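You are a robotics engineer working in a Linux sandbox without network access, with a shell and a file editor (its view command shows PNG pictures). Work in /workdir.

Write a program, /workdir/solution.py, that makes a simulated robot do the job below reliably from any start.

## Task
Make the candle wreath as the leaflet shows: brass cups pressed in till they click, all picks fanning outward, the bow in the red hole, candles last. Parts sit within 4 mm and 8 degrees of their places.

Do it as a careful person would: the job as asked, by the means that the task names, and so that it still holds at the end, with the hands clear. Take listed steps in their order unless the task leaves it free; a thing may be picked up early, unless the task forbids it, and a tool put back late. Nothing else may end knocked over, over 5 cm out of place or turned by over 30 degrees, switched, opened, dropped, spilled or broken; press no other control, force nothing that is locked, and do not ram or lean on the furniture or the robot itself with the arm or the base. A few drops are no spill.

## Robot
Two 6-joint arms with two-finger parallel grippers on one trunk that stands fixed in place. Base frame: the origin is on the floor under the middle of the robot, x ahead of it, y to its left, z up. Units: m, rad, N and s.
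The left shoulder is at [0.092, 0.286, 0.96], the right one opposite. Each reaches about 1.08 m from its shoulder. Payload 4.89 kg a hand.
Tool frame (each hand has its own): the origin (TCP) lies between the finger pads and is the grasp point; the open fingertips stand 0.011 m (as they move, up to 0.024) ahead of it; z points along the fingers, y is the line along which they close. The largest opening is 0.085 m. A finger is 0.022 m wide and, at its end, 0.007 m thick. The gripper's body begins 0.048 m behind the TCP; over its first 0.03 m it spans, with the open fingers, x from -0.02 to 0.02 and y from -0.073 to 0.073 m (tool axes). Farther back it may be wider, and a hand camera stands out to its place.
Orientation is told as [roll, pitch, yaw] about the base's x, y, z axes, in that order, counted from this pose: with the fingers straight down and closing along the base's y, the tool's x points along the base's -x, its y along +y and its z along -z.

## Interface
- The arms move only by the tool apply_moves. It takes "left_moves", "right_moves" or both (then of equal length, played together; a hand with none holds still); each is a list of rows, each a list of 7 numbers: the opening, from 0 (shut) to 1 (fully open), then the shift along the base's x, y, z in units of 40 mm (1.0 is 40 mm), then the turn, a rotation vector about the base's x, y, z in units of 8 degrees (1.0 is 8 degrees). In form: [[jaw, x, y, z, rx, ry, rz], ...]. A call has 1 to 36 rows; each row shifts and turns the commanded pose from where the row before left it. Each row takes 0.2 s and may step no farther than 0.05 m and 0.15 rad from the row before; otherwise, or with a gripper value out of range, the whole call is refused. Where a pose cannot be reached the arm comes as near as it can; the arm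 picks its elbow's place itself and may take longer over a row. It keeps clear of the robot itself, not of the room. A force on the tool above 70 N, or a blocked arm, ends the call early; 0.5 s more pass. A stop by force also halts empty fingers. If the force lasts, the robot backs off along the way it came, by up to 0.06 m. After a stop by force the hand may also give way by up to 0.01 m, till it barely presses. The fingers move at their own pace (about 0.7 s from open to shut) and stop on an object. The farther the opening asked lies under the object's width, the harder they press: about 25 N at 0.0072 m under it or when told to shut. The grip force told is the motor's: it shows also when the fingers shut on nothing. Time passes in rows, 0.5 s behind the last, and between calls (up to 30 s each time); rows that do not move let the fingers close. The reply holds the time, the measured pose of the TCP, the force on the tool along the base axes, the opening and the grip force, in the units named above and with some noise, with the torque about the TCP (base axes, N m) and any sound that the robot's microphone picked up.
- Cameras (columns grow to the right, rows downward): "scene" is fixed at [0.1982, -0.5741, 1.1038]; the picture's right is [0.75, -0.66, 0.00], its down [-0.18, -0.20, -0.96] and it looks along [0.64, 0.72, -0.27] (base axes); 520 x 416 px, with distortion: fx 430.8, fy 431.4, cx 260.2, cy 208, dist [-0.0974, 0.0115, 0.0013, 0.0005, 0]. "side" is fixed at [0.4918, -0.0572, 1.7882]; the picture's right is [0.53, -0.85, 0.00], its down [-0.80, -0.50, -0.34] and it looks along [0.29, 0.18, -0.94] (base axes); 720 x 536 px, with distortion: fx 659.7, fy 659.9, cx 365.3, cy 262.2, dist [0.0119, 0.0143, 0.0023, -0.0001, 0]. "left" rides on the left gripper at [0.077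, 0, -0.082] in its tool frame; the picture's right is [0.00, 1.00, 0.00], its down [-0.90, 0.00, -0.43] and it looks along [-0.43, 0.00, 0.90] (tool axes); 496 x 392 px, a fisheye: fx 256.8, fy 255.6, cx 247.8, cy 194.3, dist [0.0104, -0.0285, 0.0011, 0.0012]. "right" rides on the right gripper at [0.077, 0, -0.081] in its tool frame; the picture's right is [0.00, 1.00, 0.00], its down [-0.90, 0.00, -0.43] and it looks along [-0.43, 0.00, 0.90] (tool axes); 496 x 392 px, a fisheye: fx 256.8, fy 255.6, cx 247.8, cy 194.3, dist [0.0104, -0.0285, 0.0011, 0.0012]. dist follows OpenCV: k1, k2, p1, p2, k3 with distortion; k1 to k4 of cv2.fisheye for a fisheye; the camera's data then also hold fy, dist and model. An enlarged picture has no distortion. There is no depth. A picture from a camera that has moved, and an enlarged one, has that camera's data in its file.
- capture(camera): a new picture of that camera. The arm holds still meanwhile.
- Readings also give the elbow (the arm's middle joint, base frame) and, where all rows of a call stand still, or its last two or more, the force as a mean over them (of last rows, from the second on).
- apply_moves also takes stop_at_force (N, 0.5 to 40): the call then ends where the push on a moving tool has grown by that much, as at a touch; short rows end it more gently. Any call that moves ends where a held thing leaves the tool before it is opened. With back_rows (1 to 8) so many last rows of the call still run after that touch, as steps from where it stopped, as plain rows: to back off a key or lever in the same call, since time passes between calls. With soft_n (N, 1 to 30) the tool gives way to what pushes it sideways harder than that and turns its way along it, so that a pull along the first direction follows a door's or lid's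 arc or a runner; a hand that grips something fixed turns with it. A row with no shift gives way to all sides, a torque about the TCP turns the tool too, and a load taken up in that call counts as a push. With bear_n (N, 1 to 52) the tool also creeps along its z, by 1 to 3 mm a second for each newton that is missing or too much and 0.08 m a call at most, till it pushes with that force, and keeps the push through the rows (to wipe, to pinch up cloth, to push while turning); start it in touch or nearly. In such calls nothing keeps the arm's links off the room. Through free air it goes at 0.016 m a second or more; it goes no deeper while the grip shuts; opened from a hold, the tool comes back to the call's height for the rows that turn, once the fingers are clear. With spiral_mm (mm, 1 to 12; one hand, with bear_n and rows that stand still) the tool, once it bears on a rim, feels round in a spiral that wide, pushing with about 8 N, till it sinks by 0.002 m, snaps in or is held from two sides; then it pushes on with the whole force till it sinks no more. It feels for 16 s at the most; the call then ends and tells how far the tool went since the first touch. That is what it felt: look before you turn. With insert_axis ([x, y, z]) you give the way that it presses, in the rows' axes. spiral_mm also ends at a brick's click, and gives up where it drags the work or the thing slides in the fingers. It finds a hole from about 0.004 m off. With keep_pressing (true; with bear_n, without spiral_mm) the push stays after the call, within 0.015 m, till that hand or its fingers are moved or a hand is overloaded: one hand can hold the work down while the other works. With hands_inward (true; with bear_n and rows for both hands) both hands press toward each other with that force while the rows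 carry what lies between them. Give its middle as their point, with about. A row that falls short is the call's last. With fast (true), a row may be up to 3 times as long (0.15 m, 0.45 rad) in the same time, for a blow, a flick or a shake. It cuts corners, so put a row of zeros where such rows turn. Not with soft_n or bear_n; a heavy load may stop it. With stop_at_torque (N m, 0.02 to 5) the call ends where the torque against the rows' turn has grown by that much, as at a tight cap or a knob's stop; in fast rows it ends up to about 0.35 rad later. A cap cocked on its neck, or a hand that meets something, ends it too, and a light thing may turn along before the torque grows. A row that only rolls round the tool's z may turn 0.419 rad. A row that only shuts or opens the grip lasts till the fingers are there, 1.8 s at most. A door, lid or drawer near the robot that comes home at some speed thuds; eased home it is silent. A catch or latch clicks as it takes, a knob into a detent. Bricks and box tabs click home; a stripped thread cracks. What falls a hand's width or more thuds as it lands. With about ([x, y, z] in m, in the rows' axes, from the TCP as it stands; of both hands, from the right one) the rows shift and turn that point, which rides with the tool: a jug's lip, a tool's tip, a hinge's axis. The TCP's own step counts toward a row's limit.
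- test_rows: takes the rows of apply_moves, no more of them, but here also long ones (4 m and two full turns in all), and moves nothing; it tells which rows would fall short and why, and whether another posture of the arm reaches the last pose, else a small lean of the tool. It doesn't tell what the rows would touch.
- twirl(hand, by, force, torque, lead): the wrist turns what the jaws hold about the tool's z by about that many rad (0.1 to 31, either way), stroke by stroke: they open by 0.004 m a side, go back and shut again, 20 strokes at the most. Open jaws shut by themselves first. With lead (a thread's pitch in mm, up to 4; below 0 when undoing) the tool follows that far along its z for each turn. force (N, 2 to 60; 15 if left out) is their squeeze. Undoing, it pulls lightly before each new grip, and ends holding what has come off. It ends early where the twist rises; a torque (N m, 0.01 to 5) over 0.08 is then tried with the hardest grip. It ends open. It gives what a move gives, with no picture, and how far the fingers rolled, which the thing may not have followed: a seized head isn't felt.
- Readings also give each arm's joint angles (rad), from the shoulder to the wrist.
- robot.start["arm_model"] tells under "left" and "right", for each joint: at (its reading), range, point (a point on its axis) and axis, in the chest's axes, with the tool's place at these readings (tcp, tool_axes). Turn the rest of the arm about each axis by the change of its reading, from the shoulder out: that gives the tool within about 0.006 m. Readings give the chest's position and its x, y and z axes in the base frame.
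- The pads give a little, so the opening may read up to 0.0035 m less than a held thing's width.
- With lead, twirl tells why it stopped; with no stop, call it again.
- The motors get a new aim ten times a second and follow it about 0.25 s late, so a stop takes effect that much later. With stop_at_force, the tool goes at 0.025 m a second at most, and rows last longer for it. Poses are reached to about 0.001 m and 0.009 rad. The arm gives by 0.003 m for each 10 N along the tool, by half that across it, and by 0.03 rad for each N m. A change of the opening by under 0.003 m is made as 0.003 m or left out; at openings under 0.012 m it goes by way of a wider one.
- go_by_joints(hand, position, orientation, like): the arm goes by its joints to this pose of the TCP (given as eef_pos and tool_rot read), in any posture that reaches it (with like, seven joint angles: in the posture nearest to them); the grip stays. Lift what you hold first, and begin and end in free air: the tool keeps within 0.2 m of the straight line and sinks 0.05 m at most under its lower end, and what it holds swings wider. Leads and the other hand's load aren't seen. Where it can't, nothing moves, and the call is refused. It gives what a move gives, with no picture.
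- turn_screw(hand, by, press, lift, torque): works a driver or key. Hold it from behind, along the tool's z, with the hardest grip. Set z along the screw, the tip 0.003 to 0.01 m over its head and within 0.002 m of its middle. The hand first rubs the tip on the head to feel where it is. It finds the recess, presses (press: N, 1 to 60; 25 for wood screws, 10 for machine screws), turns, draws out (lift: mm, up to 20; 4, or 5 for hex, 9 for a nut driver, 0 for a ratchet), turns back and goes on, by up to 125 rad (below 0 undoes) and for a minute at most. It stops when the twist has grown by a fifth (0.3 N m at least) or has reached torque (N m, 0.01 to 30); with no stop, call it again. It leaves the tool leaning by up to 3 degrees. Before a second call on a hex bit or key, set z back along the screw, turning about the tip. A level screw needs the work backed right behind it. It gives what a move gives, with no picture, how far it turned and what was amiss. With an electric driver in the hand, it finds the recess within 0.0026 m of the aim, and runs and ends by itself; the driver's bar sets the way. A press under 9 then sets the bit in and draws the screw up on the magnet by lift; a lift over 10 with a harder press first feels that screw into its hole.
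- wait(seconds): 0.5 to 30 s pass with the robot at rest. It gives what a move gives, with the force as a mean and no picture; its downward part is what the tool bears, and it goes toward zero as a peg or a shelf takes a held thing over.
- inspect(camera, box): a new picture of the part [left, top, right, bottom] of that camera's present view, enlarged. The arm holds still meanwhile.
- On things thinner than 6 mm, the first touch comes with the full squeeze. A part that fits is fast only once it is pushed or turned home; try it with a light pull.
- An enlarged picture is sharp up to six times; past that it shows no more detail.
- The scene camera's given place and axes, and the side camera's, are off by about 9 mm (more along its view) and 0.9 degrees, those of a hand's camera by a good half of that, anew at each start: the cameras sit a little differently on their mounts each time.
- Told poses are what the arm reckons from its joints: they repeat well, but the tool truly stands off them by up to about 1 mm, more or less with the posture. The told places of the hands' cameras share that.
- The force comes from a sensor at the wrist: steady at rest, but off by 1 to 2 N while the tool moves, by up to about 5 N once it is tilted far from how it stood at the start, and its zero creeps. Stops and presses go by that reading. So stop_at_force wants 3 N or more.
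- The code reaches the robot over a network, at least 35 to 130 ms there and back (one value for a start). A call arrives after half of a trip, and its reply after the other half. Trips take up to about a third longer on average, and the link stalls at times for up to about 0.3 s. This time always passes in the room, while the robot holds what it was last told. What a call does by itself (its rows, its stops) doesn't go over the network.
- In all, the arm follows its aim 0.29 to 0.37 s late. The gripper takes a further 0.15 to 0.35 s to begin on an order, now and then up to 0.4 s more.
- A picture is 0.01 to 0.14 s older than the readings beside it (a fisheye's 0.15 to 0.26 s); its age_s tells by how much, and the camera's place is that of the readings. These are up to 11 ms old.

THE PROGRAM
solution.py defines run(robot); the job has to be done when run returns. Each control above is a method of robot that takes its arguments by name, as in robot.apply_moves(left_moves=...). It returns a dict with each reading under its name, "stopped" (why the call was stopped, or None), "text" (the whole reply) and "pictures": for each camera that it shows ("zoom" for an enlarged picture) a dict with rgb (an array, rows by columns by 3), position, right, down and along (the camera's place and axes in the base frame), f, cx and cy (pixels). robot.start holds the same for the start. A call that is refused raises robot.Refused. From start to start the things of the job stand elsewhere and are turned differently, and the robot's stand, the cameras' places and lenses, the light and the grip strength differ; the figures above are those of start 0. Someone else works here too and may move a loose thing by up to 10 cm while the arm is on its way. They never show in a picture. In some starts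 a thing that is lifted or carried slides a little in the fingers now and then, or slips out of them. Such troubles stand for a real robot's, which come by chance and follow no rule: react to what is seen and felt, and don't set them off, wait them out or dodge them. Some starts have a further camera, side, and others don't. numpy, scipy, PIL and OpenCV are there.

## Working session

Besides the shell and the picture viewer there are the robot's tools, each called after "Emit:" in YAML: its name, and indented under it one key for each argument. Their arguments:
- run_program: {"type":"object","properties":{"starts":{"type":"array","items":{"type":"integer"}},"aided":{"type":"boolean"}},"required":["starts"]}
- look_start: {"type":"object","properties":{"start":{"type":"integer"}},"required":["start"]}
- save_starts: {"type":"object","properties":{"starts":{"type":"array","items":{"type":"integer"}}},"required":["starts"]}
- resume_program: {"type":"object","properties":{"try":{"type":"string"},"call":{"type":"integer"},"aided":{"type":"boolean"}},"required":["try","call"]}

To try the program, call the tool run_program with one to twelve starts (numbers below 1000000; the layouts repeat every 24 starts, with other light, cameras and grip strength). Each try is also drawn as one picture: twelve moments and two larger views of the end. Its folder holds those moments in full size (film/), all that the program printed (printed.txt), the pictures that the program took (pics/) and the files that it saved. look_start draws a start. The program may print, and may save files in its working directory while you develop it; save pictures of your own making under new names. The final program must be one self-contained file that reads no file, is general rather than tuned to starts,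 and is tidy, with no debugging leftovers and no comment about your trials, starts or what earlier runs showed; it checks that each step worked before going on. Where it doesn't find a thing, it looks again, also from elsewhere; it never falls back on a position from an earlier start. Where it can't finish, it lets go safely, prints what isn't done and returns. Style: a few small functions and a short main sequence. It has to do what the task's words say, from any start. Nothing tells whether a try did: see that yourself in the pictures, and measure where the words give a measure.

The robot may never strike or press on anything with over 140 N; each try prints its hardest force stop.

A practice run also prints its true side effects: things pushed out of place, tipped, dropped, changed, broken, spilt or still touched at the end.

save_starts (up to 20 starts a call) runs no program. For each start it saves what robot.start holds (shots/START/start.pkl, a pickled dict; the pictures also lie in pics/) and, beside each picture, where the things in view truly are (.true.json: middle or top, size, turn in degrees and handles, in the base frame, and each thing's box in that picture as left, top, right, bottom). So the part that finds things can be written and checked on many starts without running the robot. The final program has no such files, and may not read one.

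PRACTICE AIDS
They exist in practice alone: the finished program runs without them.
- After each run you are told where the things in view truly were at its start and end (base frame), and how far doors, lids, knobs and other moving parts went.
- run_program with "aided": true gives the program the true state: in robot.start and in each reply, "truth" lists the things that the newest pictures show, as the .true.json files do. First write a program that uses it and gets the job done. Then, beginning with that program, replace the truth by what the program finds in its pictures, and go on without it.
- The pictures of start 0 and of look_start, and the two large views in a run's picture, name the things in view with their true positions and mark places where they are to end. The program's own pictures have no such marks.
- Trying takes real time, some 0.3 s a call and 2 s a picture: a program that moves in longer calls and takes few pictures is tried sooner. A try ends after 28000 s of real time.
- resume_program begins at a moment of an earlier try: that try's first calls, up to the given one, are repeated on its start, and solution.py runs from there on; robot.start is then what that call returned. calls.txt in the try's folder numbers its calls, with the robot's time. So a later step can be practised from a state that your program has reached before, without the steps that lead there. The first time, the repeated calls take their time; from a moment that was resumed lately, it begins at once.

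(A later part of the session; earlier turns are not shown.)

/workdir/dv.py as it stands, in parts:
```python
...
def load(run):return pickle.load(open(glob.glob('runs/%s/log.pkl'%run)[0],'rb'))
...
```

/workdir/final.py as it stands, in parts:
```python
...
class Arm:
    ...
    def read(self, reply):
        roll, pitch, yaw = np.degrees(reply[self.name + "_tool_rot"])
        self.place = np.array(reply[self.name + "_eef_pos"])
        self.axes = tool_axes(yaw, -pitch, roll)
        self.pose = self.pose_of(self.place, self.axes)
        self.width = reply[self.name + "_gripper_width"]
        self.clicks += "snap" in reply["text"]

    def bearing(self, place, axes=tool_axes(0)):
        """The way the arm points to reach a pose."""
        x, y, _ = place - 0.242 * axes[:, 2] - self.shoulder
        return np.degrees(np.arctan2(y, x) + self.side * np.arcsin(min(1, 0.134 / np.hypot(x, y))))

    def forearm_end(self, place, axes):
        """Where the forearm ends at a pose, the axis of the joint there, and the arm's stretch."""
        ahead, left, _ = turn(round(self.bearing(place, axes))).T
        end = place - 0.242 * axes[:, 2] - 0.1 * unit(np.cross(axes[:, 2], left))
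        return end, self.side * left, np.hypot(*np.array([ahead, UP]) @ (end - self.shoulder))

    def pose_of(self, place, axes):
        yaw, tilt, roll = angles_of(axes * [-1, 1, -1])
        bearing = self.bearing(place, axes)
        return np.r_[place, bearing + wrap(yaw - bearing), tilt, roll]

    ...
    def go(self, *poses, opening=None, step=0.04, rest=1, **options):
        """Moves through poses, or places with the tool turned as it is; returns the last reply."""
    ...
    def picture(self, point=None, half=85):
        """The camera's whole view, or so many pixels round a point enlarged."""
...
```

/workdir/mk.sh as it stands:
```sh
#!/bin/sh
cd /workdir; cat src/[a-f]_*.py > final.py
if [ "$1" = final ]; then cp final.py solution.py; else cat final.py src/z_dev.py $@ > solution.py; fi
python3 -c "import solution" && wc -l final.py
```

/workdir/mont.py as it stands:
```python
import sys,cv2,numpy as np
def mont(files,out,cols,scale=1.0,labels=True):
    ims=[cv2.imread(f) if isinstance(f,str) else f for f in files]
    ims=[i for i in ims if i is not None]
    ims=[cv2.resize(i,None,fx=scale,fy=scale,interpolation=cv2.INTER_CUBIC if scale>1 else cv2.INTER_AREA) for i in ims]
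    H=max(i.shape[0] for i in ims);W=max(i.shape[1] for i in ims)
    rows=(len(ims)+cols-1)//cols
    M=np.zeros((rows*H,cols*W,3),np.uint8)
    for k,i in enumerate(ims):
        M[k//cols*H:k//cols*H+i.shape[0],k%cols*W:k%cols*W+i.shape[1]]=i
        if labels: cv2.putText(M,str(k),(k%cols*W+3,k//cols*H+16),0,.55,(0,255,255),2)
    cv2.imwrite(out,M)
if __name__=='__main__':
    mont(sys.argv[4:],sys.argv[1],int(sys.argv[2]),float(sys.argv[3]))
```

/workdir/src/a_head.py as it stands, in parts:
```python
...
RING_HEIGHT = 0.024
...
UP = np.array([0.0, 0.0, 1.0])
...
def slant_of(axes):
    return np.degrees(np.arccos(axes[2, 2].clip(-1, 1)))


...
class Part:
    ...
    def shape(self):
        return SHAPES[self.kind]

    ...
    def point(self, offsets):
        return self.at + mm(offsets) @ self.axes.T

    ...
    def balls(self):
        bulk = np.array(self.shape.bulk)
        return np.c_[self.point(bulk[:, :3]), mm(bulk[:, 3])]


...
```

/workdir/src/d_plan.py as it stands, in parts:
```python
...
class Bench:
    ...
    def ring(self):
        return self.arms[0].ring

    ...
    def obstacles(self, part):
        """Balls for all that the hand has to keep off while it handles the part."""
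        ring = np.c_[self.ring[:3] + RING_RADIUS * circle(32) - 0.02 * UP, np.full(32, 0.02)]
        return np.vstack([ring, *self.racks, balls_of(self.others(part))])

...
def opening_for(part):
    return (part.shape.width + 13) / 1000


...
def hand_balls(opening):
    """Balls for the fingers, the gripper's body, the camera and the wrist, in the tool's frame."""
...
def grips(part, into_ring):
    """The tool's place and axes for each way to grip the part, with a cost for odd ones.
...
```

```bash
cd /workdir && ./mk.sh && cat t35.py t33.py t44.py looks.py t36.py && nproc
```

```text
1191 final.py
from dv import *
from types import SimpleNamespace as NS
st=pickle.load(open('runs/016_start4/replies.pkl','rb'))[0][1]
C=pickle.load(open('drops.pkl','rb'));R=pickle.load(open('found.pkl','rb'))
for i in eval(sys.argv[1]):
    c=C[i];k=c['kind'];arms=[Arm(NS(start=st),n) for n in('left','right')]
    for a in arms:a.ring=c['pics'][0]['ringpose']
    others=[Part(p['kind'],p['at'],p['yaw'],0 if p['in_ring'] else None) for p in c['parts']]
    f0=pickle.load(open('runs/%s/log.pkl'%c['run'],'rb'))[-1]['cur']['find_parts'] if i==0 or C[i-1]['run']!=c['run'] or 'f0' not in dir() else f0
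    A=R[i][1]
    if not SHAPES[k].spray:A=turn(np.degrees(np.arctan2(A[1,2],A[0,2])),-slant_of(A))
    part=Part(k,R[i][0],lie=A);b=Bench(arms,others+[part],rack_balls([NS(at=p['at']) for p in f0],arms[0].ring[2]))
    hole=[h for h in dict(LEAFLET)[k] if k=='candle' or all(np.linalg.norm((o.at-holes(b.ring)[h])[:2])>.01 for o in others)][0]
    t=time.time();p=plan_move(b,arms,part,hole)
    print(i,k,'t%.0f'%slant_of(A),p.arm.name[0],'c%.1f'%p.cost,*((p.pose[3:].round(),p.goal.hole,round(slant_of(p.goal.axes)),put_pose(p.arm,grasp_of(part,p.pose[:3],tool_axes(*p.pose[3:])),p.goal)[3:].round()) if p.goal else ''),'%.0fs'%(time.time()-t),flush=True)
import os;os.environ['OMP_NUM_THREADS']=os.environ['OPENBLAS_NUM_THREADS']='1'
from dv import *
from multiprocessing import Pool
C=pickle.load(open('drops.pkl','rb'));R=pickle.load(open('found.pkl','rb'));cv2.setNumThreads(1)
def one(i):
    c=C[i];pics=[prep(l,.9) for l in c['pics']];k=c['kind']
    others=[Part(p['kind'],p['at'],p['yaw'],0 if p['in_ring'] else None) for p in c['parts']]
    others+=[Part(C[d]['kind'],R[d][0],lie=R[d][1]) for d in range(i) if C[d]['run']==c['run'] and d in R]
    r=find_loose(pics,k,c['point'],0.16,pics[0]['ringpose'],others)
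    if r is None:return '%d none'%i
    f,A=r.at,r.axes;t=c['truth'];cen=f+A@mm({'bow':(30,0,20.5),'candle':(0,0,49),'cup':(0,0,5)}.get(k,(32,0,12.5)));tl=np.degrees(np.arccos(A[2,2]))
    e=np.linalg.norm(cen-t['centre'])*1e3 if t else 0
    return '%d %s %.2f '%(i,k[:3],r.score)+('t%.0f'%tl if not t else 't%+.0f y%+.0f e%.0f'%(tl-t['tilt'],wrap(r.yaw-t['yaw'])*(k!='candle'),e))
print(' | '.join(Pool(2).map(one,eval(sys.argv[1]) if len(sys.argv)>1 else [i for i in range(len(C)) if i not in(5,7,23,36)],1)))
exec(open('t35.py').read().split("    t=time.time()")[0]+'''
    ob=b.obstacles(part);T=[]
    for arm in arms:
        for place,axes,odd in grips(part,False):
            if axes[2,2]<-.5 and abs(axes[2,1])<.28:
                pose=arm.pose_of(place,axes);c=pose_cost(arm,pose,part,ob)
                if c<1e9:
                    g=grasp_of(part,place,axes)
                    T.append((c+odd,arm.name[0],pose[3:].round(),'own %.0f'%pose_cost(arm,pose,part,ob[:1]),'grasp',(g[0]*1e3).round(),g[1][:,2].round(2).tolist(),arm,g,pose))
    T.sort(key=lambda t:t[0]);print(i,k,len(T))
    for t in T[:5]:
        arm,g,pose=t[-3:];goal,c=best_put(arm,g,resting_places(arm.ring,k,g),ob,pose[3])
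        print('   %.0f'%t[0],*t[1:-3],'put %.0f slant %.0f'%(c,slant_of(goal.axes)))
''')
from dv import *
S=[]
for d in sorted(glob.glob('runs/0[12][0-9]_*')):
    if d<'runs/018':continue
    G={}
    for l in pickle.load(open(d+'/log.pkl','rb')):
        k=l['cur'].get('look')
        if k:G.setdefault(k['id'],[]).append(l)
    seen=set()
    for n,P in G.items():
        k=P[0]['cur']['look'];O=[Part(**p) for p in k['parts']]
        T=[t for l in P for t in l['truth'] or [] if k['kind'] in t['name']]
        mids=[o.point({'bow':(30,0,20),'candle':(0,0,49)}.get(o.kind,(31,0,12))) for o in O if o.kind==k['kind']]
        T=[t for t in T if all(np.linalg.norm(m-t['centre'])>.015 for m in mids)]
        t=T[-1] if T else None
        key=(k['kind'],k['close'],tuple((np.array(k['point'][:2])/.05).round()),t and (tuple((np.array(t['centre'])/.01).round()),t['tilt']//10))
        if key in seen:continue
        seen.add(key)
        S.append(dict(run=d[5:],n=n,kind=k['kind'],close=k['close'],point=k['point'],parts=k['parts'],truth=t,pics=[{a:b for a,b in l.items() if a not in('cur','truth')} for l in P]))
pickle.dump(S,open('looks.pkl','wb'))
for i,s in enumerate(S):
    t=s['truth'];print(i,s['run'][2:],s['n'],s['kind'],'C' if s['close'] else 'w',len(s['pics']),t and 'd%.0f t%d'%(1e3*abs(np.array(t['centre'][:2])-s['point'][:2]).max(),t['tilt']),end=' | ')
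from dv import *
import os
for d in sorted(glob.glob('runs/01[78]_*')):
    L=pickle.load(open(d+'/log.pkl','rb'));ring=L[-1]['ringpose'];H=holes(ring)
    out={}
    for l in L:
      for t in l['truth'] or []:
        if 'candle' in t['name']:continue
        c=np.array(t['centre']);r=np.linalg.norm(c[:2]-ring[:2])
        if abs(r-.129)<.01 and c[2]<.785:
            h=int(round(wrap(np.degrees(np.arctan2(*(c-ring[:3])[1::-1]))-ring[3])/22.5))%16
            out[h]=(t['tilt'],wrap(t['yaw']-180-22.5*h))
    print(d[5:],' '.join('%d:%d/%+.0f'%(h,*out[h]) for h in sorted(out)))
2
```

Emit:
run_program:
  starts: [1,12,13,18,23]
  aided: true

```text
start 1: the program ran to its end; ended at 646 s after 315 calls; force stops 0; side effects: none; picture: runs/021_start1/film.png
truly, at the start (base frame, m): dinner candle middle [0.925, -0.099, 0.79], turned -90.0 degrees; dinner candle middle [0.925, -0.15, 0.79], turned -90.0 degrees; dinner candle middle [0.925, -0.201, 0.79], turned -90.0 degrees; willow pick middle [0.835, 0.426, 0.769], turned 90.0 degrees; willow pick middle [0.833, -0.275, 0.769], turned -90.0 degrees; willow pick middle [0.671, 0.425, 0.769], turned 90.0 degrees; bud pick middle [0.67, -0.276, 0.769], turned -90.0 degrees; bud pick middle [0.67, -0.155, 0.769], turned -90.0 degrees; bud pick middle [0.752, 0.305, 0.769], turned 90.0 degrees; fern pick middle [0.752, -0.156, 0.769], turned -90.0 degrees; fern pick middle [0.752, -0.275, 0.769], turned -90.0 degrees; fern pick middle [0.67, 0.306, 0.769], turned 90.0 degrees; berry pick middle [0.833, -0.156, 0.769], turned -90.0 degrees; berry pick middle [0.753, 0.426, 0.769], turned 90.0 degrees; berry pick middle [0.835, 0.306, 0.769], turned 90.0 degrees; bow pick middle [0.925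, -0.286, 0.777], turned -90.0 degrees
truly, at the end (base frame, m): dinner candle middle [0.895, 0.074, 0.818], turned -50.0 degrees; dinner candle middle [0.763, -0.013, 0.818], turned -70.0 degrees; dinner candle middle [0.763, 0.162, 0.818], turned -90.0 degrees; willow pick middle [0.919, 0.124, 0.773], turned 23.0 degrees; willow pick middle [0.799, -0.054, 0.773], turned -92.0 degrees; willow pick middle [0.709, 0.167, 0.773], turned 135.0 degrees; bud pick middle [0.85, -0.044, 0.773], turned -66.0 degrees; bud pick middle [0.682, 0.126, 0.773], turned 154.0 degrees; bud pick middle [0.892, 0.166, 0.773], turned 45.0 degrees; fern pick middle [0.892, -0.016, 0.773], turned -45.0 degrees; fern pick middle [0.681, 0.025, 0.773], turned -156.0 degrees; fern pick middle [0.851, 0.193, 0.774], turned 65.0 degrees; berry pick middle [0.708, -0.016, 0.773], turned -135.0 degrees; berry pick middle [0.917, 0.022, 0.773], turned -28.0 degrees; berry pick middle [0.801, 0.204, 0.773], turned 89.0 degrees; bow pick middle [0.672, 0.078, 0.781], turned 175.0 degrees
  75 l 154 carry [0.9227, 0.2983, 0.8552] [ 0.2 -9.9 29.6] F[-0.6, 0.3, -0.9] w0.0000  stopped in row 5 (left hand): the held thing left the tool; the commanded pose is now the measured o 
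44 SHIFT bud [ 0. -2.  2.] 3
The wreath is finished.

start 12: the program ran to its end; ended at 655 s after 330 calls; force stops 0; side effects: none; picture: runs/021_start12/film.png
truly, at the start (base frame, m): dinner candle middle [0.925, -0.149, 0.79], turned -90.0 degrees; dinner candle middle [0.925, -0.2, 0.79], turned -90.0 degrees; dinner candle middle [0.925, -0.251, 0.79], turned -90.0 degrees; willow pick middle [0.835, 0.376, 0.769], turned 90.0 degrees; willow pick middle [0.833, -0.325, 0.769], turned -90.0 degrees; willow pick middle [0.671, 0.375, 0.769], turned 90.0 degrees; bud pick middle [0.67, -0.326, 0.769], turned -90.0 degrees; bud pick middle [0.67, -0.205, 0.769], turned -90.0 degrees; bud pick middle [0.752, 0.255, 0.769], turned 90.0 degrees; fern pick middle [0.752, -0.206, 0.769], turned -90.0 degrees; fern pick middle [0.752, -0.325, 0.769], turned -90.0 degrees; fern pick middle [0.67, 0.256, 0.769], turned 90.0 degrees; berry pick middle [0.833, -0.206, 0.769], turned -90.0 degrees; berry pick middle [0.753, 0.376, 0.769], turned 90.0 degrees; berry pick middle [0.835, 0.256, 0.769], turned 90.0 degrees; bow pick middle [0.925, -0.336, 0.777], turned -90.0 degrees
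truly, at the end (base frame, m): dinner candle middle [0.763, 0.113, 0.818], turned -90.0 degrees; dinner candle middle [0.895, 0.025, 0.818], turned -110.0 degrees; dinner candle middle [0.764, -0.063, 0.818], turned -90.0 degrees; willow pick middle [0.919, 0.074, 0.773], turned 22.0 degrees; willow pick middle [0.8, -0.104, 0.773], turned -90.0 degrees; willow pick middle [0.709, 0.116, 0.773], turned 135.0 degrees; bud pick middle [0.892, 0.116, 0.773], turned 45.0 degrees; bud pick middle [0.85, -0.094, 0.774], turned -66.0 degrees; bud pick middle [0.681, 0.075, 0.773], turned 156.0 degrees; fern pick middle [0.892, -0.066, 0.773], turned -45.0 degrees; fern pick middle [0.682, -0.026, 0.773], turned -155.0 degrees; fern pick middle [0.852, 0.143, 0.774], turned 63.0 degrees; berry pick middle [0.708, -0.066, 0.773], turned -135.0 degrees; berry pick middle [0.801, 0.154, 0.773], turned 89.0 degrees; berry pick middle [0.918, -0.026, 0.773], turned -25.0 degrees; bow pick middle [0.672, 0.026, 0.781], turned 178.0 degrees
34 SHIFT willow [-0. -2.  2.] 3
279 again bow t7 s0.67 c4 -> 0
The wreath is finished.

start 13: the program ran to its end; ended at 806 s after 379 calls; force stops 0; side effects: none; picture: runs/021_start13/film.png
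truly, at the start (base frame, m): dinner candle middle [0.925, -0.149, 0.79], turned -90.0 degrees; dinner candle middle [0.925, -0.2, 0.79], turned -90.0 degrees; dinner candle middle [0.925, -0.251, 0.79], turned -90.0 degrees; willow pick middle [0.835, 0.376, 0.769], turned 90.0 degrees; willow pick middle [0.833, -0.325, 0.769], turned -90.0 degrees; willow pick middle [0.671, 0.375, 0.769], turned 90.0 degrees; bud pick middle [0.67, -0.326, 0.769], turned -90.0 degrees; bud pick middle [0.67, -0.205, 0.769], turned -90.0 degrees; bud pick middle [0.752, 0.255, 0.769], turned 90.0 degrees; fern pick middle [0.752, -0.206, 0.769], turned -90.0 degrees; fern pick middle [0.752, -0.325, 0.769], turned -90.0 degrees; fern pick middle [0.67, 0.256, 0.769], turned 90.0 degrees; berry pick middle [0.833, -0.206, 0.769], turned -90.0 degrees; berry pick middle [0.753, 0.376, 0.769], turned 90.0 degrees; berry pick middle [0.835, 0.256, 0.769], turned 90.0 degrees; bow pick middle [0.925, -0.336, 0.777], turned -90.0 degrees
truly, at the end (base frame, m): dinner candle middle [0.763, 0.112, 0.818], turned -90.0 degrees; dinner candle middle [0.895, 0.025, 0.818], turned -110.0 degrees; dinner candle middle [0.764, -0.062, 0.818], turned -90.0 degrees; willow pick middle [0.709, 0.116, 0.773], turned 135.0 degrees; willow pick middle [0.8, -0.104, 0.773], turned -89.0 degrees; willow pick middle [0.919, 0.076, 0.773], turned 25.0 degrees; bud pick middle [0.892, 0.116, 0.773], turned 45.0 degrees; bud pick middle [0.851, -0.093, 0.774], turned -64.0 degrees; bud pick middle [0.681, 0.075, 0.773], turned 157.0 degrees; fern pick middle [0.682, -0.026, 0.773], turned -154.0 degrees; fern pick middle [0.892, -0.066, 0.773], turned -45.0 degrees; fern pick middle [0.851,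 0.143, 0.774], turned 65.0 degrees; berry pick middle [0.708, -0.066, 0.773], turned -135.0 degrees; berry pick middle [0.919, -0.026, 0.773], turned -23.0 degrees; berry pick middle [0.8, 0.154, 0.773], turned 90.0 degrees; bow pick middle [0.672, 0.026, 0.781], turned 179.0 degrees
28 SHIFT willow [-2.  2.  0.] 5
43 SHIFT bud [  9. -13.   0.] 31
44 SHIFT bud [  9. -13.   1.] 31
204 again bud t16 s0.30 c2 -> 15
217 again bud t7 s0.76 c3 -> 15
The wreath is finished.

start 18: the program ran to its end; ended at 632 s after 323 calls; force stops 0; side effects: none; picture: runs/021_start18/film.png
truly, at the start (base frame, m): dinner candle middle [0.925, -0.149, 0.79], turned -90.0 degrees; dinner candle middle [0.925, -0.2, 0.79], turned -90.0 degrees; dinner candle middle [0.925, -0.251, 0.79], turned -90.0 degrees; willow pick middle [0.835, 0.376, 0.769], turned 90.0 degrees; willow pick middle [0.833, -0.325, 0.769], turned -90.0 degrees; willow pick middle [0.671, 0.375, 0.769], turned 90.0 degrees; bud pick middle [0.67, -0.326, 0.769], turned -90.0 degrees; bud pick middle [0.67, -0.205, 0.769], turned -90.0 degrees; bud pick middle [0.752, 0.255, 0.769], turned 90.0 degrees; fern pick middle [0.752, -0.206, 0.769], turned -90.0 degrees; fern pick middle [0.752, -0.325, 0.769], turned -90.0 degrees; fern pick middle [0.67, 0.256, 0.769], turned 90.0 degrees; berry pick middle [0.833, -0.206, 0.769], turned -90.0 degrees; berry pick middle [0.753, 0.376, 0.769], turned 90.0 degrees; berry pick middle [0.835, 0.256, 0.769], turned 90.0 degrees; bow pick middle [0.925, -0.336, 0.777], turned -90.0 degrees
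truly, at the end (base frame, m): dinner candle middle [0.895, 0.025, 0.818], turned -52.0 degrees; dinner candle middle [0.763, 0.113, 0.818], turned -90.0 degrees; dinner candle middle [0.763, -0.063, 0.818], turned -90.0 degrees; willow pick middle [0.709, 0.117, 0.773], turned 135.0 degrees; willow pick middle [0.799, -0.104, 0.773], turned -91.0 degrees; willow pick middle [0.918, 0.076, 0.773], turned 26.0 degrees; bud pick middle [0.892, 0.116, 0.773], turned 45.0 degrees; bud pick middle [0.85, -0.093, 0.774], turned -66.0 degrees; bud pick middle [0.681, 0.075, 0.773], turned 157.0 degrees; fern pick middle [0.892, -0.066, 0.773], turned -45.0 degrees; fern pick middle [0.681, -0.025, 0.773], turned -156.0 degrees; fern pick middle [0.851, 0.143, 0.774], turned 65.0 degrees; berry pick middle [0.709, -0.066, 0.773], turned -135.0 degrees; berry pick middle [0.919, -0.025, 0.773], turned -22.0 degrees; berry pick middle [0.799, 0.154, 0.773], turned 92.0 degrees; bow pick middle [0.672, 0.025, 0.781], turned -180.0 degrees
65 SHIFT berry [0. 9. 0.] 16
The wreath is finished.

start 23: the program ran to its end; ended at 618 s after 307 calls; force stops 0; side effects: none; picture: runs/021_start23/film.png
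truly, at the start (base frame, m): dinner candle middle [0.925, -0.149, 0.79], turned -90.0 degrees; dinner candle middle [0.925, -0.2, 0.79], turned -90.0 degrees; dinner candle middle [0.925, -0.251, 0.79], turned -90.0 degrees; willow pick middle [0.835, 0.376, 0.769], turned 90.0 degrees; willow pick middle [0.833, -0.325, 0.769], turned -90.0 degrees; willow pick middle [0.671, 0.375, 0.769], turned 90.0 degrees; bud pick middle [0.67, -0.326, 0.769], turned -90.0 degrees; bud pick middle [0.67, -0.205, 0.769], turned -90.0 degrees; bud pick middle [0.752, 0.255, 0.769], turned 90.0 degrees; fern pick middle [0.752, -0.206, 0.769], turned -90.0 degrees; fern pick middle [0.752, -0.325, 0.769], turned -90.0 degrees; fern pick middle [0.67, 0.256, 0.769], turned 90.0 degrees; berry pick middle [0.833, -0.206, 0.769], turned -90.0 degrees; berry pick middle [0.753, 0.376, 0.769], turned 90.0 degrees; berry pick middle [0.835, 0.256, 0.769], turned 90.0 degrees; bow pick middle [0.925, -0.336, 0.777], turned -90.0 degrees
truly, at the end (base frame, m): dinner candle middle [0.763, 0.113, 0.818], turned -90.0 degrees; dinner candle middle [0.894, 0.025, 0.818], turned -110.0 degrees; dinner candle middle [0.764, -0.063, 0.818], turned -90.0 degrees; willow pick middle [0.919, 0.075, 0.773], turned 25.0 degrees; willow pick middle [0.8, -0.104, 0.773], turned -89.0 degrees; willow pick middle [0.709, 0.116, 0.773], turned 135.0 degrees; bud pick middle [0.892, 0.116, 0.773], turned 45.0 degrees; bud pick middle [0.85, -0.093, 0.774], turned -66.0 degrees; bud pick middle [0.681, 0.075, 0.773], turned 156.0 degrees; fern pick middle [0.892, -0.066, 0.773], turned -45.0 degrees; fern pick middle [0.681, -0.025, 0.773], turned -156.0 degrees; fern pick middle [0.851, 0.143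, 0.774], turned 64.0 degrees; berry pick middle [0.708, -0.066, 0.773], turned -135.0 degrees; berry pick middle [0.918, -0.027, 0.773], turned -27.0 degrees; berry pick middle [0.8, 0.154, 0.773], turned 90.0 degrees; bow pick middle [0.672, 0.025, 0.781], turned -180.0 degrees
The wreath is finished.
```

```bash
cd /workdir && mkdir -p old/src_021 && cp src/*.py old/src_021/ && sed -i "s#runs/01\[78\]_\*#runs/'+sys.argv[1]+'_*#" t36.py && python3 t36.py 021; ls runs/021_start13 runs/021_start13/film; cat dv.py
```

```text
021_start1 0:7/-5 1:8/+2 2:9/+0 4:8/-2 5:7/+2 6:10/+0 7:8/-6 9:8/+0 10:9/+0 11:7/-2 12:8/-1 14:9/+0 15:8/-4
021_start12 0:6/-2 1:8/+2 2:9/+0 4:8/+0 5:7/+2 6:10/+0 7:8/-2 9:8/-0 10:9/+0 11:7/-4 12:8/-1 14:9/+0 15:8/-2
021_start13 0:6/-1 1:8/+4 2:9/+0 4:8/+1 5:7/+4 6:10/+0 7:8/-0 9:8/+2 10:9/+0 11:7/-2 12:8/+0 14:9/+0 15:8/-0
021_start18 0:6/+0 1:8/+2 2:8/+0 4:8/-1 5:7/+2 6:10/+0 7:8/+0 9:8/+4 10:9/+0 11:7/-2 12:8/+2 14:9/+0 15:8/-0
021_start23 0:6/+0 1:8/+2 2:9/+0 4:8/+1 5:7/+2 6:9/+0 7:8/-4 9:8/+2 10:9/+0 11:7/-4 12:8/+0 14:9/+0 15:8/-2
runs/021_start13:
calls.txt
film
film.png
log.pkl
log.txt
pics
printed.txt
replies.pkl
solution.py

runs/021_start13/film:
00_0s.png
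01_29s.png
02_56s.png
03_116s.png
04_157s.png
05_198s.png
06_249s.png
07_316s.png
08_391s.png
09_558s.png
10_688s.png
11_806s.png
exec(open('final.py').read())
import pickle,glob,sys,time
from mont import mont
np.set_printoptions(precision=1,suppress=True,linewidth=200)
def load(run):return pickle.load(open(glob.glob('runs/%s/log.pkl'%run)[0],'rb'))
def prep(l,blur=1.3):
    p=remount(l,l['m']) if 'm' in l else dict(l)
    p['edges']=edge_layer(p['rgb'],blur)
    if p.get('woodcol') is not None:p.update(colour_layers(p['rgb'],p['woodcol']));p['clear']=1-p['hand']
    return p
def overlay(p,pts,k=2,half=130,c=None):
    P=project(p,pts).reshape(-1,2);c=P.mean(0) if c is None else c
    im=cv2.warpAffine((255*(p['rgb'][...,::-1]/255)**.7).astype('u1'),np.float32([[k,0,k*(half-c[0])],[0,k,k*(half-c[1])]]),(int(2*half*k),)*2,flags=cv2.INTER_CUBIC)
    for u in (P-c+half)*k:cv2.circle(im,tuple(int(x*4) for x in u),5,(255,0,255),-1,cv2.LINE_AA,2)
    return im
```

View /workdir/runs/021_start13/film.png

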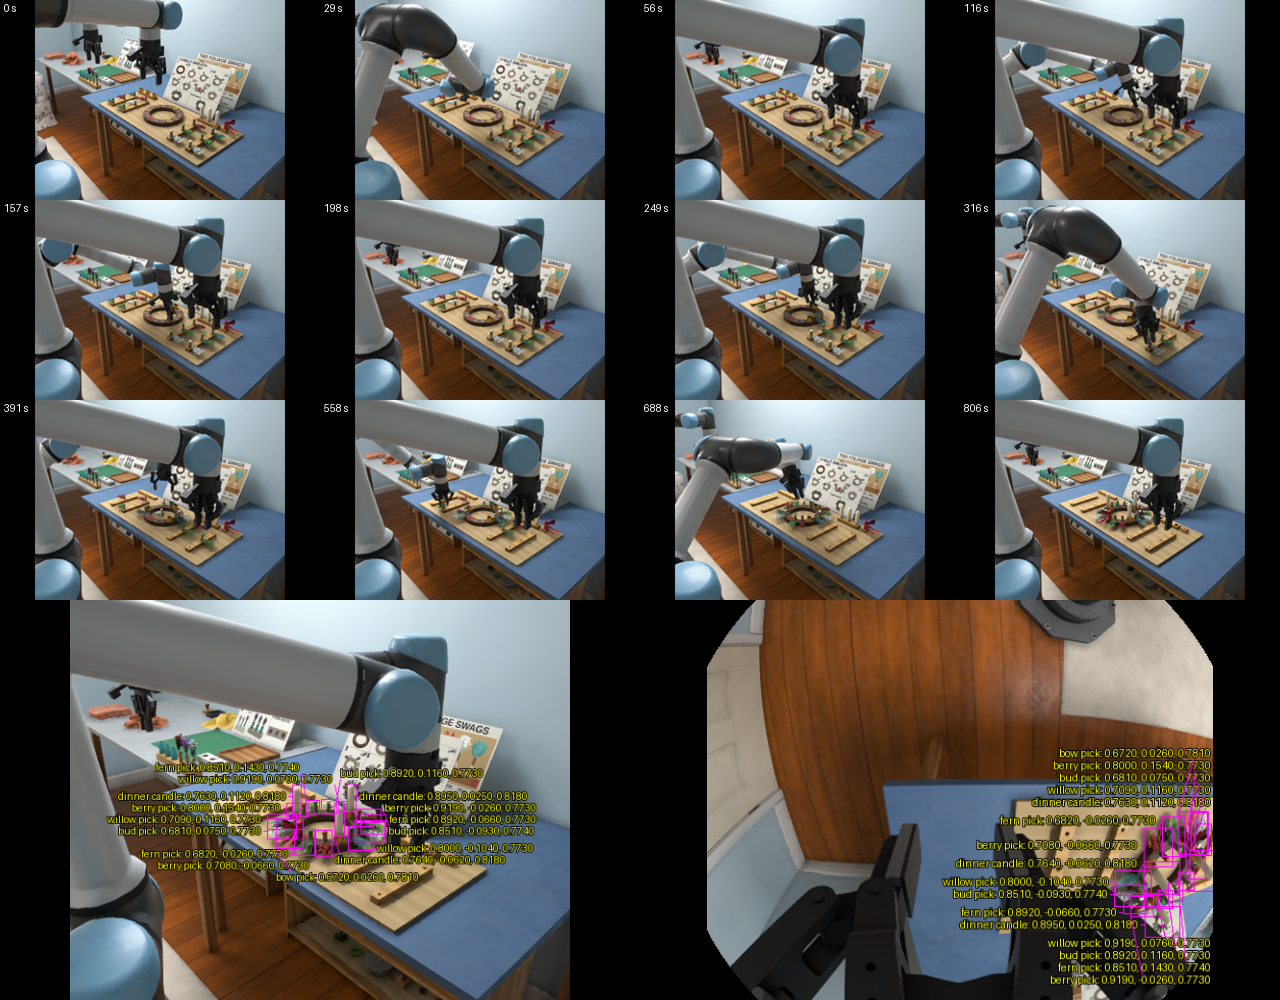

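```bash
cd /workdir && cat src/z_lean.py; cat runs/019*/printed.txt | cut -c1-200 | head -60; ls runs | tr '\n' ' '; python3 - <<'E'
import json
d=json.load(open('shots/0/pics/000_side.true.json')) if __import__('os').path.exists('shots/0/pics/000_side.true.json') else None
print(type(d)); 
t=d if isinstance(d,list) else d.get('things',d)
for x in t[:30]:print({k:v for k,v in x.items() if k!='box'})
E
```

```text
import random,os
random.seed(os.urandom(4))
_ds=do_step
def do_step(bench,kind,free):
    if kind in('cup','candle'):return
    CUR['lean']=random.choice([0,3,-3]);CUR['in']=random.choice([0,2,3.5])
    _ds(bench,kind,free)
_gi=goals_in
def goals_in(ring,kind,hole):
    g=_gi(ring,kind,hole)
    return [replace(x,lie=turn(x.yaw,-CUR.get('lean',0))) for x in g]
def _tr_of(arm,goal):
    arm.picture(goal.at)
    c=goal.point([30,0,10])
    t=min(arm.robot.truth,key=lambda t:np.linalg.norm(np.array(t['centre'])-c))
    r=np.linalg.norm(np.array(t['centre'])[:2]-arm.ring[:2])
    return 't%d z%d'%(t['tilt'],t['foot_top_z'][0]*1000-700)
_in=insert
def insert(arm,part,grasp,goal,obstacles):
    ok=_in(arm,part,grasp,goal,obstacles)
    if ok:
        a=_tr_of(arm,goal);d=turn(goal.yaw)[:,0]
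        r=arm.go(arm.aim[:3]-mm(CUR['in'])*d,rest=3);F=np.array(r[arm.name+'_contact_force'])
        b=_tr_of(arm,goal)
        arm.go(opening=.0175);c=_tr_of(arm,goal)
        arm.go(opening=.027);e=_tr_of(arm,goal)
        print(part.kind,goal.hole,'lean',CUR['lean'],'in',CUR['in'],'rel %.0f'%wrap(arm.pose[3]-goal.yaw),'F %.1f %.1f'%(F@d,F[2]),'|',a,'|',b,'|',c,'|',e)
    return ok
willow 4 lean -3 in 3.5 rel 0 F 2.7 2.7 | t3 z51 | t5 z51 | t8 z42 | t8 z42
willow 9 lean 0 in 3.5 rel -10 F 1.8 -0.5 | t1 z50 | t2 z51 | t8 z42 | t8 z42
willow 14 lean -3 in 2 rel 0 F 3.3 1.6 | t4 z50 | t5 z50 | t9 z41 | t9 z41
bud 5 lean -3 in 3.5 rel -0 F 2.3 1.6 | t3 z51 | t6 z51 | t7 z44 | t7 z44
bud 10 lean 0 in 2 rel -0 F 1.5 -1.5 | t5 z45 | t4 z46 | t8 z42 | t8 z42
bud 15 lean -3 in 2 rel -41 F 3.8 0.8 | t4 z51 | t7 z51 | t4 z48 | t7 z43
fern 6 lean 3 in 2 rel 40 F 3.7 -0.2 | t3 z47 | t2 z49 | t8 z42 | t10 z40
fern 11 lean -3 in 0 rel -40 F -0.9 -0.2 | t3 z51 | t3 z51 | t7 z43 | t7 z43
fern 1 lean 3 in 2 rel 30 F 2.2 1.8 | t3 z47 | t3 z48 | t7 z43 | t7 z43
berry 7 lean 3 in 2 rel 0 F 2.1 0.5 | t6 z45 | t4 z47 | t7 z43 | t7 z43
berry 12 lean 3 in 0 rel -10 F -0.6 -0.3 | t3 z47 | t3 z47 | t8 z43 | t8 z43
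berry 2 lean 3 in 3.5 rel 40 F 3.1 2.2 | t3 z48 | t1 z50 | t8 z42 | t8 z42
bow 0 lean 3 in 3.5 rel 180 F 3.5 -0.1 | t3 z48 | t1 z49 | t6 z44 | t6 z44
The wreath is finished.
willow 4 lean 0 in 0 rel 10 F -1.6 0.4 | t0 z51 | t1 z51 | t8 z43 | t8 z43
willow 9 lean -3 in 3.5 rel -10 F 4.4 -0.7 | t4 z50 | t9 z50 | t9 z42 | t9 z42
willow 14 lean -3 in 0 rel -0 F -2.6 -0.4 | t3 z50 | t2 z51 | t8 z42 | t8 z42
43 SHIFT bud [-4.  2.  2.] 8
bud 5 lean 3 in 0 rel 39 F 0.9 -0.1 | t4 z46 | t4 z46 | t7 z43 | t7 z43
bud 10 lean -3 in 3.5 rel -40 F 6.1 0.6 | t2 z50 | t5 z50 | t8 z42 | t10 z40
57 SHIFT bud [-0. -1.  3.] 1
bud 15 lean 0 in 3.5 rel 40 F 2.3 1.1 | t2 z49 | t1 z50 | t6 z44 | t6 z44
179 again bud t8 s0.66 c2 -> 15
64 SHIFT bud [-1.  2. -0.] 5
bud 15 lean 0 in 3.5 rel -40 F 5.2 1.4 | t2 z49 | t2 z50 | t7 z42 | t7 z42
fern 6 lean -3 in 3.5 rel 41 F 2.0 0.0 | t3 z51 | t5 z51 | t8 z43 | t9 z41
fern 11 lean -3 in 3.5 rel -41 F 5.5 -0.1 | t2 z51 | t3 z51 | t4 z47 | t7 z43
fern 1 lean 3 in 0 rel 29 F -0.6 1.8 | t3 z48 | t3 z48 | t8 z42 | t8 z42
berry 7 lean -3 in 3.5 rel -41 F 6.8 0.1 | t2 z51 | t6 z51 | t2 z49 | t8 z42
berry 12 lean 0 in 0 rel 0 F 0.7 -0.6 | t2 z51 | t2 z51 | t8 z42 | t8 z42
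berry 2 lean -3 in 3.5 rel 41 F 6.2 2.3 | t3 z51 | t6 z51 | t3 z48 | t8 z42
bow 0 lean 0 in 3.5 rel 180 F 9.5 2.9 | t0 z51 | t1 z51 | t6 z44 | t6 z44
The wreath is finished.
003_start1 004_start0 005_start3 006_start3 007_start0 007_start10 007_start2 007_start5 008_start5 009_start5 010_start5 011_start2 011_start7 012_start1 013_start11 013_start12 013_start4 013_start6 013_start8 013_start9 014_start1 014_start12 015_start13 015_start14 015_start15 015_start16 015_start17 015_start18 015_start19 015_start20 015_start21 015_start22 016_start4 016_start6 016_start8 016_start9 017_start13 017_start14 017_start16 017_start19 018_start1 018_start12 018_start18 019_start14 019_start19 020_start2 020_start3 020_start4 021_start1 021_start12 021_start13 021_start18 021_start23 <class 'dict'>
{'name': 'dinner candle', 'centre': [0.925, -0.049, 0.79], 'size': [0.021, 0.021, 0.098], 'yaw': -90.0, 'tilt': 0, 'foot_top_z': [0.741, 0.839]}
{'name': 'dinner candle', 'centre': [0.925, -0.1, 0.79], 'size': [0.021, 0.021, 0.098], 'yaw': -90.0, 'tilt': 0, 'foot_top_z': [0.741, 0.839]}
{'name': 'dinner candle', 'centre': [0.925, -0.151, 0.79], 'size': [0.021, 0.021, 0.098], 'yaw': -90.0, 'tilt': 0, 'foot_top_z': [0.741, 0.839]}
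{'name': 'willow pick', 'centre': [0.835, 0.476, 0.769], 'size': [0.08, 0.042, 0.051], 'yaw': 90.0, 'tilt': 3, 'foot_top_z': [0.742, 0.797]}
{'name': 'willow pick', 'centre': [0.833, -0.225, 0.769], 'size': [0.08, 0.042, 0.051], 'yaw': -90.0, 'tilt': 2, 'foot_top_z': [0.742, 0.797]}
{'name': 'willow pick', 'centre': [0.671, 0.475, 0.769], 'size': [0.08, 0.042, 0.051], 'yaw': 90.0, 'tilt': 2, 'foot_top_z': [0.742, 0.797]}
{'name': 'bud pick', 'centre': [0.67, -0.226, 0.769], 'size': [0.08, 0.049, 0.051], 'yaw': -90.0, 'tilt': 3, 'foot_top_z': [0.742, 0.797]}
{'name': 'bud pick', 'centre': [0.67, -0.105, 0.769], 'size': [0.08, 0.049, 0.051], 'yaw': -90.0, 'tilt': 2, 'foot_top_z': [0.742, 0.797]}
{'name': 'bud pick', 'centre': [0.752, 0.355, 0.769], 'size': [0.08, 0.049, 0.051], 'yaw': 90.0, 'tilt': 2, 'foot_top_z': [0.742, 0.797]}
{'name': 'fern pick', 'centre': [0.752, -0.106, 0.769], 'size': [0.08, 0.045, 0.051], 'yaw': -90.0, 'tilt': 2, 'foot_top_z': [0.742, 0.797]}
{'name': 'fern pick', 'centre': [0.752, -0.225, 0.769], 'size': [0.08, 0.045, 0.051], 'yaw': -90.0, 'tilt': 2, 'foot_top_z': [0.742, 0.797]}
{'name': 'fern pick', 'centre': [0.67, 0.356, 0.769], 'size': [0.08, 0.045, 0.051], 'yaw': 90.0, 'tilt': 2, 'foot_top_z': [0.742, 0.797]}
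{'name': 'berry pick', 'centre': [0.833, -0.106, 0.769], 'size': [0.08, 0.042, 0.051], 'yaw': -90.0, 'tilt': 2, 'foot_top_z': [0.742, 0.797]}
{'name': 'berry pick', 'centre': [0.753, 0.476, 0.769], 'size': [0.08, 0.042, 0.051], 'yaw': 90.0, 'tilt': 3, 'foot_top_z': [0.742, 0.797]}
{'name': 'berry pick', 'centre': [0.835, 0.356, 0.769], 'size': [0.08, 0.042, 0.051], 'yaw': 90.0, 'tilt': 3, 'foot_top_z': [0.742, 0.797]}
{'name': 'bow pick', 'centre': [0.925, -0.236, 0.777], 'size': [0.078, 0.066, 0.065], 'yaw': -90.0, 'tilt': 2, 'foot_top_z': [0.742, 0.811]}
```

```bash
cd /workdir && cat > src/z_press.py <<'E'
_ds=do_step;N=[0]
def do_step(bench,kind,free):
    if kind in('cup','candle','bud','berry'):return
    _ds(bench,kind,free)
def _tr_of(arm,goal):
    arm.picture(goal.at)
    c=goal.point([30,0,10])
    t=min(arm.robot.truth,key=lambda t:np.linalg.norm(np.array(t['centre'])-c))
    return 't%d z%d'%(t['tilt'],t['foot_top_z'][0]*1000-700)
_in=insert
def insert(arm,part,grasp,goal,obstacles):
    ok=_in(arm,part,grasp,goal,obstacles)
    if ok:
        N[0]+=1;a=_tr_of(arm,goal);z=arm.place[2];c0=arm.clicks
        r=arm.go(rest=10,bear_n=[20,32][N[0]%2],insert_axis=[0,0,-1]) if N[0]%3 else arm.go(arm.aim[:3]-.02*UP,step=.004,rest=0,stop_at_force=32)
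        b=_tr_of(arm,goal)
        arm.go(opening=.027);e=_tr_of(arm,goal)
        print(part.kind,goal.hole,'dz %.1f'%(1e3*(arm.place[2]-z)),r[arm.name+'_contact_force'],'clicks',arm.clicks-c0,'|',a,'|',b,'|',e)
    return ok
E
./mk.sh src/z_press.py
```

```text
1191 final.py
```

Emit:
run_program:
  starts: [14]
  aided: true

```text
start 14: the program ran to its end; ended at 304 s after 176 calls; force stops 0; side effects: none; picture: runs/022_start14/film.png
truly, at the start (base frame, m): dinner candle middle [0.925, -0.149, 0.79], turned -90.0 degrees; dinner candle middle [0.925, -0.2, 0.79], turned -90.0 degrees; dinner candle middle [0.925, -0.251, 0.79], turned -90.0 degrees; willow pick middle [0.835, 0.376, 0.769], turned 90.0 degrees; willow pick middle [0.833, -0.325, 0.769], turned -90.0 degrees; willow pick middle [0.671, 0.375, 0.769], turned 90.0 degrees; bud pick middle [0.67, -0.326, 0.769], turned -90.0 degrees; bud pick middle [0.67, -0.205, 0.769], turned -90.0 degrees; bud pick middle [0.752, 0.255, 0.769], turned 90.0 degrees; fern pick middle [0.752, -0.206, 0.769], turned -90.0 degrees; fern pick middle [0.752, -0.325, 0.769], turned -90.0 degrees; fern pick middle [0.67, 0.256, 0.769], turned 90.0 degrees; berry pick middle [0.833, -0.206, 0.769], turned -90.0 degrees; berry pick middle [0.753, 0.376, 0.769], turned 90.0 degrees; berry pick middle [0.835, 0.256, 0.769], turned 90.0 degrees; bow pick middle [0.925, -0.336, 0.777], turned -90.0 degrees
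truly, at the end (base frame, m): dinner candle middle [0.925, -0.149, 0.79], turned -90.0 degrees; dinner candle middle [0.925, -0.2, 0.79], turned -90.0 degrees; dinner candle middle [0.925, -0.251, 0.79], turned -90.0 degrees; willow pick middle [0.919, 0.076, 0.773], turned 26.0 degrees; willow pick middle [0.801, -0.104, 0.773], turned -88.0 degrees; willow pick middle [0.709, 0.117, 0.773], turned 135.0 degrees; bud pick middle [0.67, -0.325, 0.769], turned -90.0 degrees; bud pick middle [0.67, -0.205, 0.769], turned -90.0 degrees; bud pick middle [0.752, 0.256, 0.769], turned 90.0 degrees; fern pick middle [0.683, -0.027, 0.773], turned -152.0 degrees; fern pick middle [0.892, -0.066, 0.773], turned -45.0 degrees; fern pick middle [0.852, 0.143, 0.774], turned 64.0 degrees; berry pick middle [0.834, -0.205, 0.769], turned -90.0 degrees; berry pick middle [0.753, 0.376, 0.769], turned 90.0 degrees; berry pick middle [0.835, 0.256, 0.769], turned 90.0 degrees; bow pick middle [0.672, 0.025, 0.781], turned 180.0 degrees
willow 4 dz -7.7 [-7.7, -3.8, 27.0] clicks 0 | t1 z51 | t0 z51 | t8 z42
willow 9 dz -0.1 [-2.2, -0.8, 19.2] clicks 0 | t0 z51 | t0 z51 | t8 z43
willow 14 dz -6.8 [-7.7, 0.4, 27.5] clicks 0 | t0 z51 | t0 z51 | t8 z42
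fern 6 dz -0.1 [-2.2, -3.0, 20.2] clicks 0 | t0 z51 | t1 z50 | t10 z40
fern 11 dz -9.2 [-5.8, 2.4, 28.9] clicks 0 | t0 z51 | t0 z51 | t7 z43
fern 1 dz -7.7 [-2.3, -0.6, 26.4] clicks 0 | t0 z51 | t0 z51 | t7 z43
bow 0 dz -0.7 [-1.3, -1.7, 30.9] clicks 0 | t0 z51 | t0 z51 | t6 z44
The wreath is finished.
```

```bash
cd /workdir && ./mk.sh >/dev/null; python3 - <<'E'
from dv import *
C=pickle.load(open('drops.pkl','rb'));R=pickle.load(open('found.pkl','rb'))
for i,c in enumerate(C):
    if i in R:
        f,A=R[i][:2];p=Part(c['kind'],f,lie=A);b=p.balls;ring=c['pics'][0]['ringpose']
        print(i,c['kind'],'t%.0f'%slant_of(A),'rel',((f-ring[:3])*1e3).round(),'low %.0f'%(1e3*((b[:,2]-b[:,3]).min()-ring[2]+RING_HEIGHT)),'spray z %.2f'%A[2,0],end=' | ')
E
python3 t44.py "[6,30]"
```

```text
0 cup t42 rel [ 98. 154. -15.] low -3 spray z -0.48 | 1 cup t8 rel [-33.  89.   5.] low 15 spray z -0.11 | 2 bud t17 rel [-21. -17. -12.] low -5 spray z -0.28 | 3 fern t37 rel [29. 88. 12.] low -2 spray z -0.59 | 4 berry t31 rel [ 27. 187.   5.] low -4 spray z -0.52 | 5 berry t1 rel [-33. 242. -11.] low -1 spray z -0.01 | 6 bow t88 rel [  79. -244.  -16.] low -0 spray z 0.63 | 7 candle t89 rel [ 207. -196.  -27.] low -13 spray z -0.03 | 8 candle t78 rel [-54.  19. -14.] low 2 spray z -0.75 | 9 cup t47 rel [103.  92. -15.] low -2 spray z -0.73 | 10 cup t12 rel [121. 297.  -7.] low 3 spray z -0.00 | 11 willow t93 rel [   5. -213.    3.] low -14 spray z -0.32 | 12 willow t40 rel [-71.  79.  11.] low -6 spray z -0.64 | 13 fern t2 rel [-93. 166. -10.] low 0 spray z -0.03 | 14 fern t33 rel [-68. -71.   8.] low -2 spray z -0.53 | 15 berry t30 rel [ 29. 188.   4.] low -3 spray z -0.50 | 16 bow t23 rel [ 121. -311.   -4.] low -8 spray z -0.39 | 17 candle t1 rel [  14. -130.  -19.] low 5 spray z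 -0.01 | 18 willow t33 rel [-135.  309.    5.] low -6 spray z -0.55 | 19 bud t5 rel [ -91. -240.  -12.] low -2 spray z 0.01 | 20 bud t3 rel [-61. 135. -11.] low -1 spray z -0.00 | 21 bow t48 rel [  82. -203.  -16.] low -9 spray z 0.06 | 22 candle t2 rel [ 128. -175.  -18.] low 6 spray z -0.04 | 23 candle t99 rel [ -14. -113.   11.] low 12 spray z 0.99 | 24 candle t1 rel [-23.  54. -19.] low 5 spray z -0.00 | 25 cup t48 rel [ 11.  30. -14.] low -1 spray z -0.53 | 26 cup t12 rel [124. 367.  -6.] low 4 spray z 0.20 | 27 willow t5 rel [  -0. -266.  -12.] low -1 spray z 0.04 | 28 willow t2 rel [ 34. 290. -10.] low 0 spray z -0.02 | 29 willow t39 rel [-71.  81.  10.] low -6 spray z -0.62 | 30 fern t109 rel [ -42. -182.   -5.] low -6 spray z 0.02 | 31 fern t1 rel [-94. 168. -10.] low -0 spray z -0.02 | 32 berry t154 rel [ 21. 154.  10.] low -8 spray z -0.34 | 33 berry t37 rel [-20.  85.   8.] low -2 spray z -0.51 | 34 berry t2 rel [  30. -172.   -9.] low 1 spray z -0.03 | 35 bow t149 rel [  21. -162.   23.] low -12 spray z 0.07 | 36 candle t80 rel [ 78.  87. -11.] low 4 spray z -0.98 | 37 candle t89 rel [  98. -257.  -14.] low -1 spray z 0.68 | 38 candle t69 rel [-17.  20. -16.] low 2 spray z 0.60 | 6 bow 0
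30 fern 222
   117 r [101.  20.  -1.] own 13 grasp [12.  0. 13.] [-0.77, -0.0, 0.64] put 54 slant 82
   118 r [-79. -20.   1.] own 14 grasp [-12.  -0.  13.] [0.77, 0.0, 0.64] put 55 slant 70
   118 r [100.  10.  -1.] own 14 grasp [11.  0. 16.] [-0.87, 0.0, 0.5] put 53 slant 72
   118 r [-75.   0.  15.] own 5 grasp [-26.  -0.  11.] [0.94, -0.0, 0.34] put 43 slant 50
   118 r [95. -0. 13.] own 16 grasp [ 9. -0. 12.] [-0.94, -0.0, 0.34] put 62 slant 110
```

```bash
cd /workdir && cat > t48.py <<'E'
exec(open('t35.py').read().split("    t=time.time()")[0]+'''
    ob=b.obstacles(part);why=Counter();print(A.round(2),part.balls[part.shape.on_axis]*1e3-[0,0,1e3*(b.ring[2]-RING_HEIGHT),0])
    for arm in arms[1:]:
        for place,axes,odd in grips(part,False):
            if axes[2,2]<-.5 and abs(axes[2,1])<.28:
                pose=arm.pose_of(place,axes);hand=hand_balls(opening_for(part))
                tw=pose[3]-arm.bearing(place,axes);s=arm.forearm_end(place+.08*UP,axes)[2]
                z=(place+hand[:,:3]@axes.T)[:,2]-hand[:,3]
                why[(abs(tw)>160,s>.805,round((z.min()-b.ring[2]+RING_HEIGHT)*500)*2 if s<=.805 and abs(tw)<160 else None)]+=1
    print(sorted(why.items(),key=str))
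''')
E
python3 t48.py "[6]"
```

```text
[[-0.3  0.3 -0.9]
 [-0.7  0.6  0.4]
 [ 0.6  0.8  0. ]] [[ 871.5 -115.9    8.2    8.5]
 [ 857.6 -110.3    8.8    8.5]
 [ 844.2 -104.8    9.4    8.5]
 [ 887.2 -122.3    7.6    4. ]]
[((np.False_, np.False_, -10), 55), ((np.False_, np.False_, -12), 41), ((np.False_, np.False_, -14), 29), ((np.False_, np.False_, -16), 4), ((np.False_, np.False_, -2), 25), ((np.False_, np.False_, -26), 1), ((np.False_, np.False_, -28), 5), ((np.False_, np.False_, -30), 4), ((np.False_, np.False_, -32), 3), ((np.False_, np.False_, -34), 5), ((np.False_, np.False_, -36), 4), ((np.False_, np.False_, -38), 2), ((np.False_, np.False_, -4), 51), ((np.False_, np.False_, -6), 51), ((np.False_, np.False_, -8), 54), ((np.False_, np.False_, 0), 10), ((np.False_, np.True_, None), 224), ((np.True_, np.True_, None), 8)]
```

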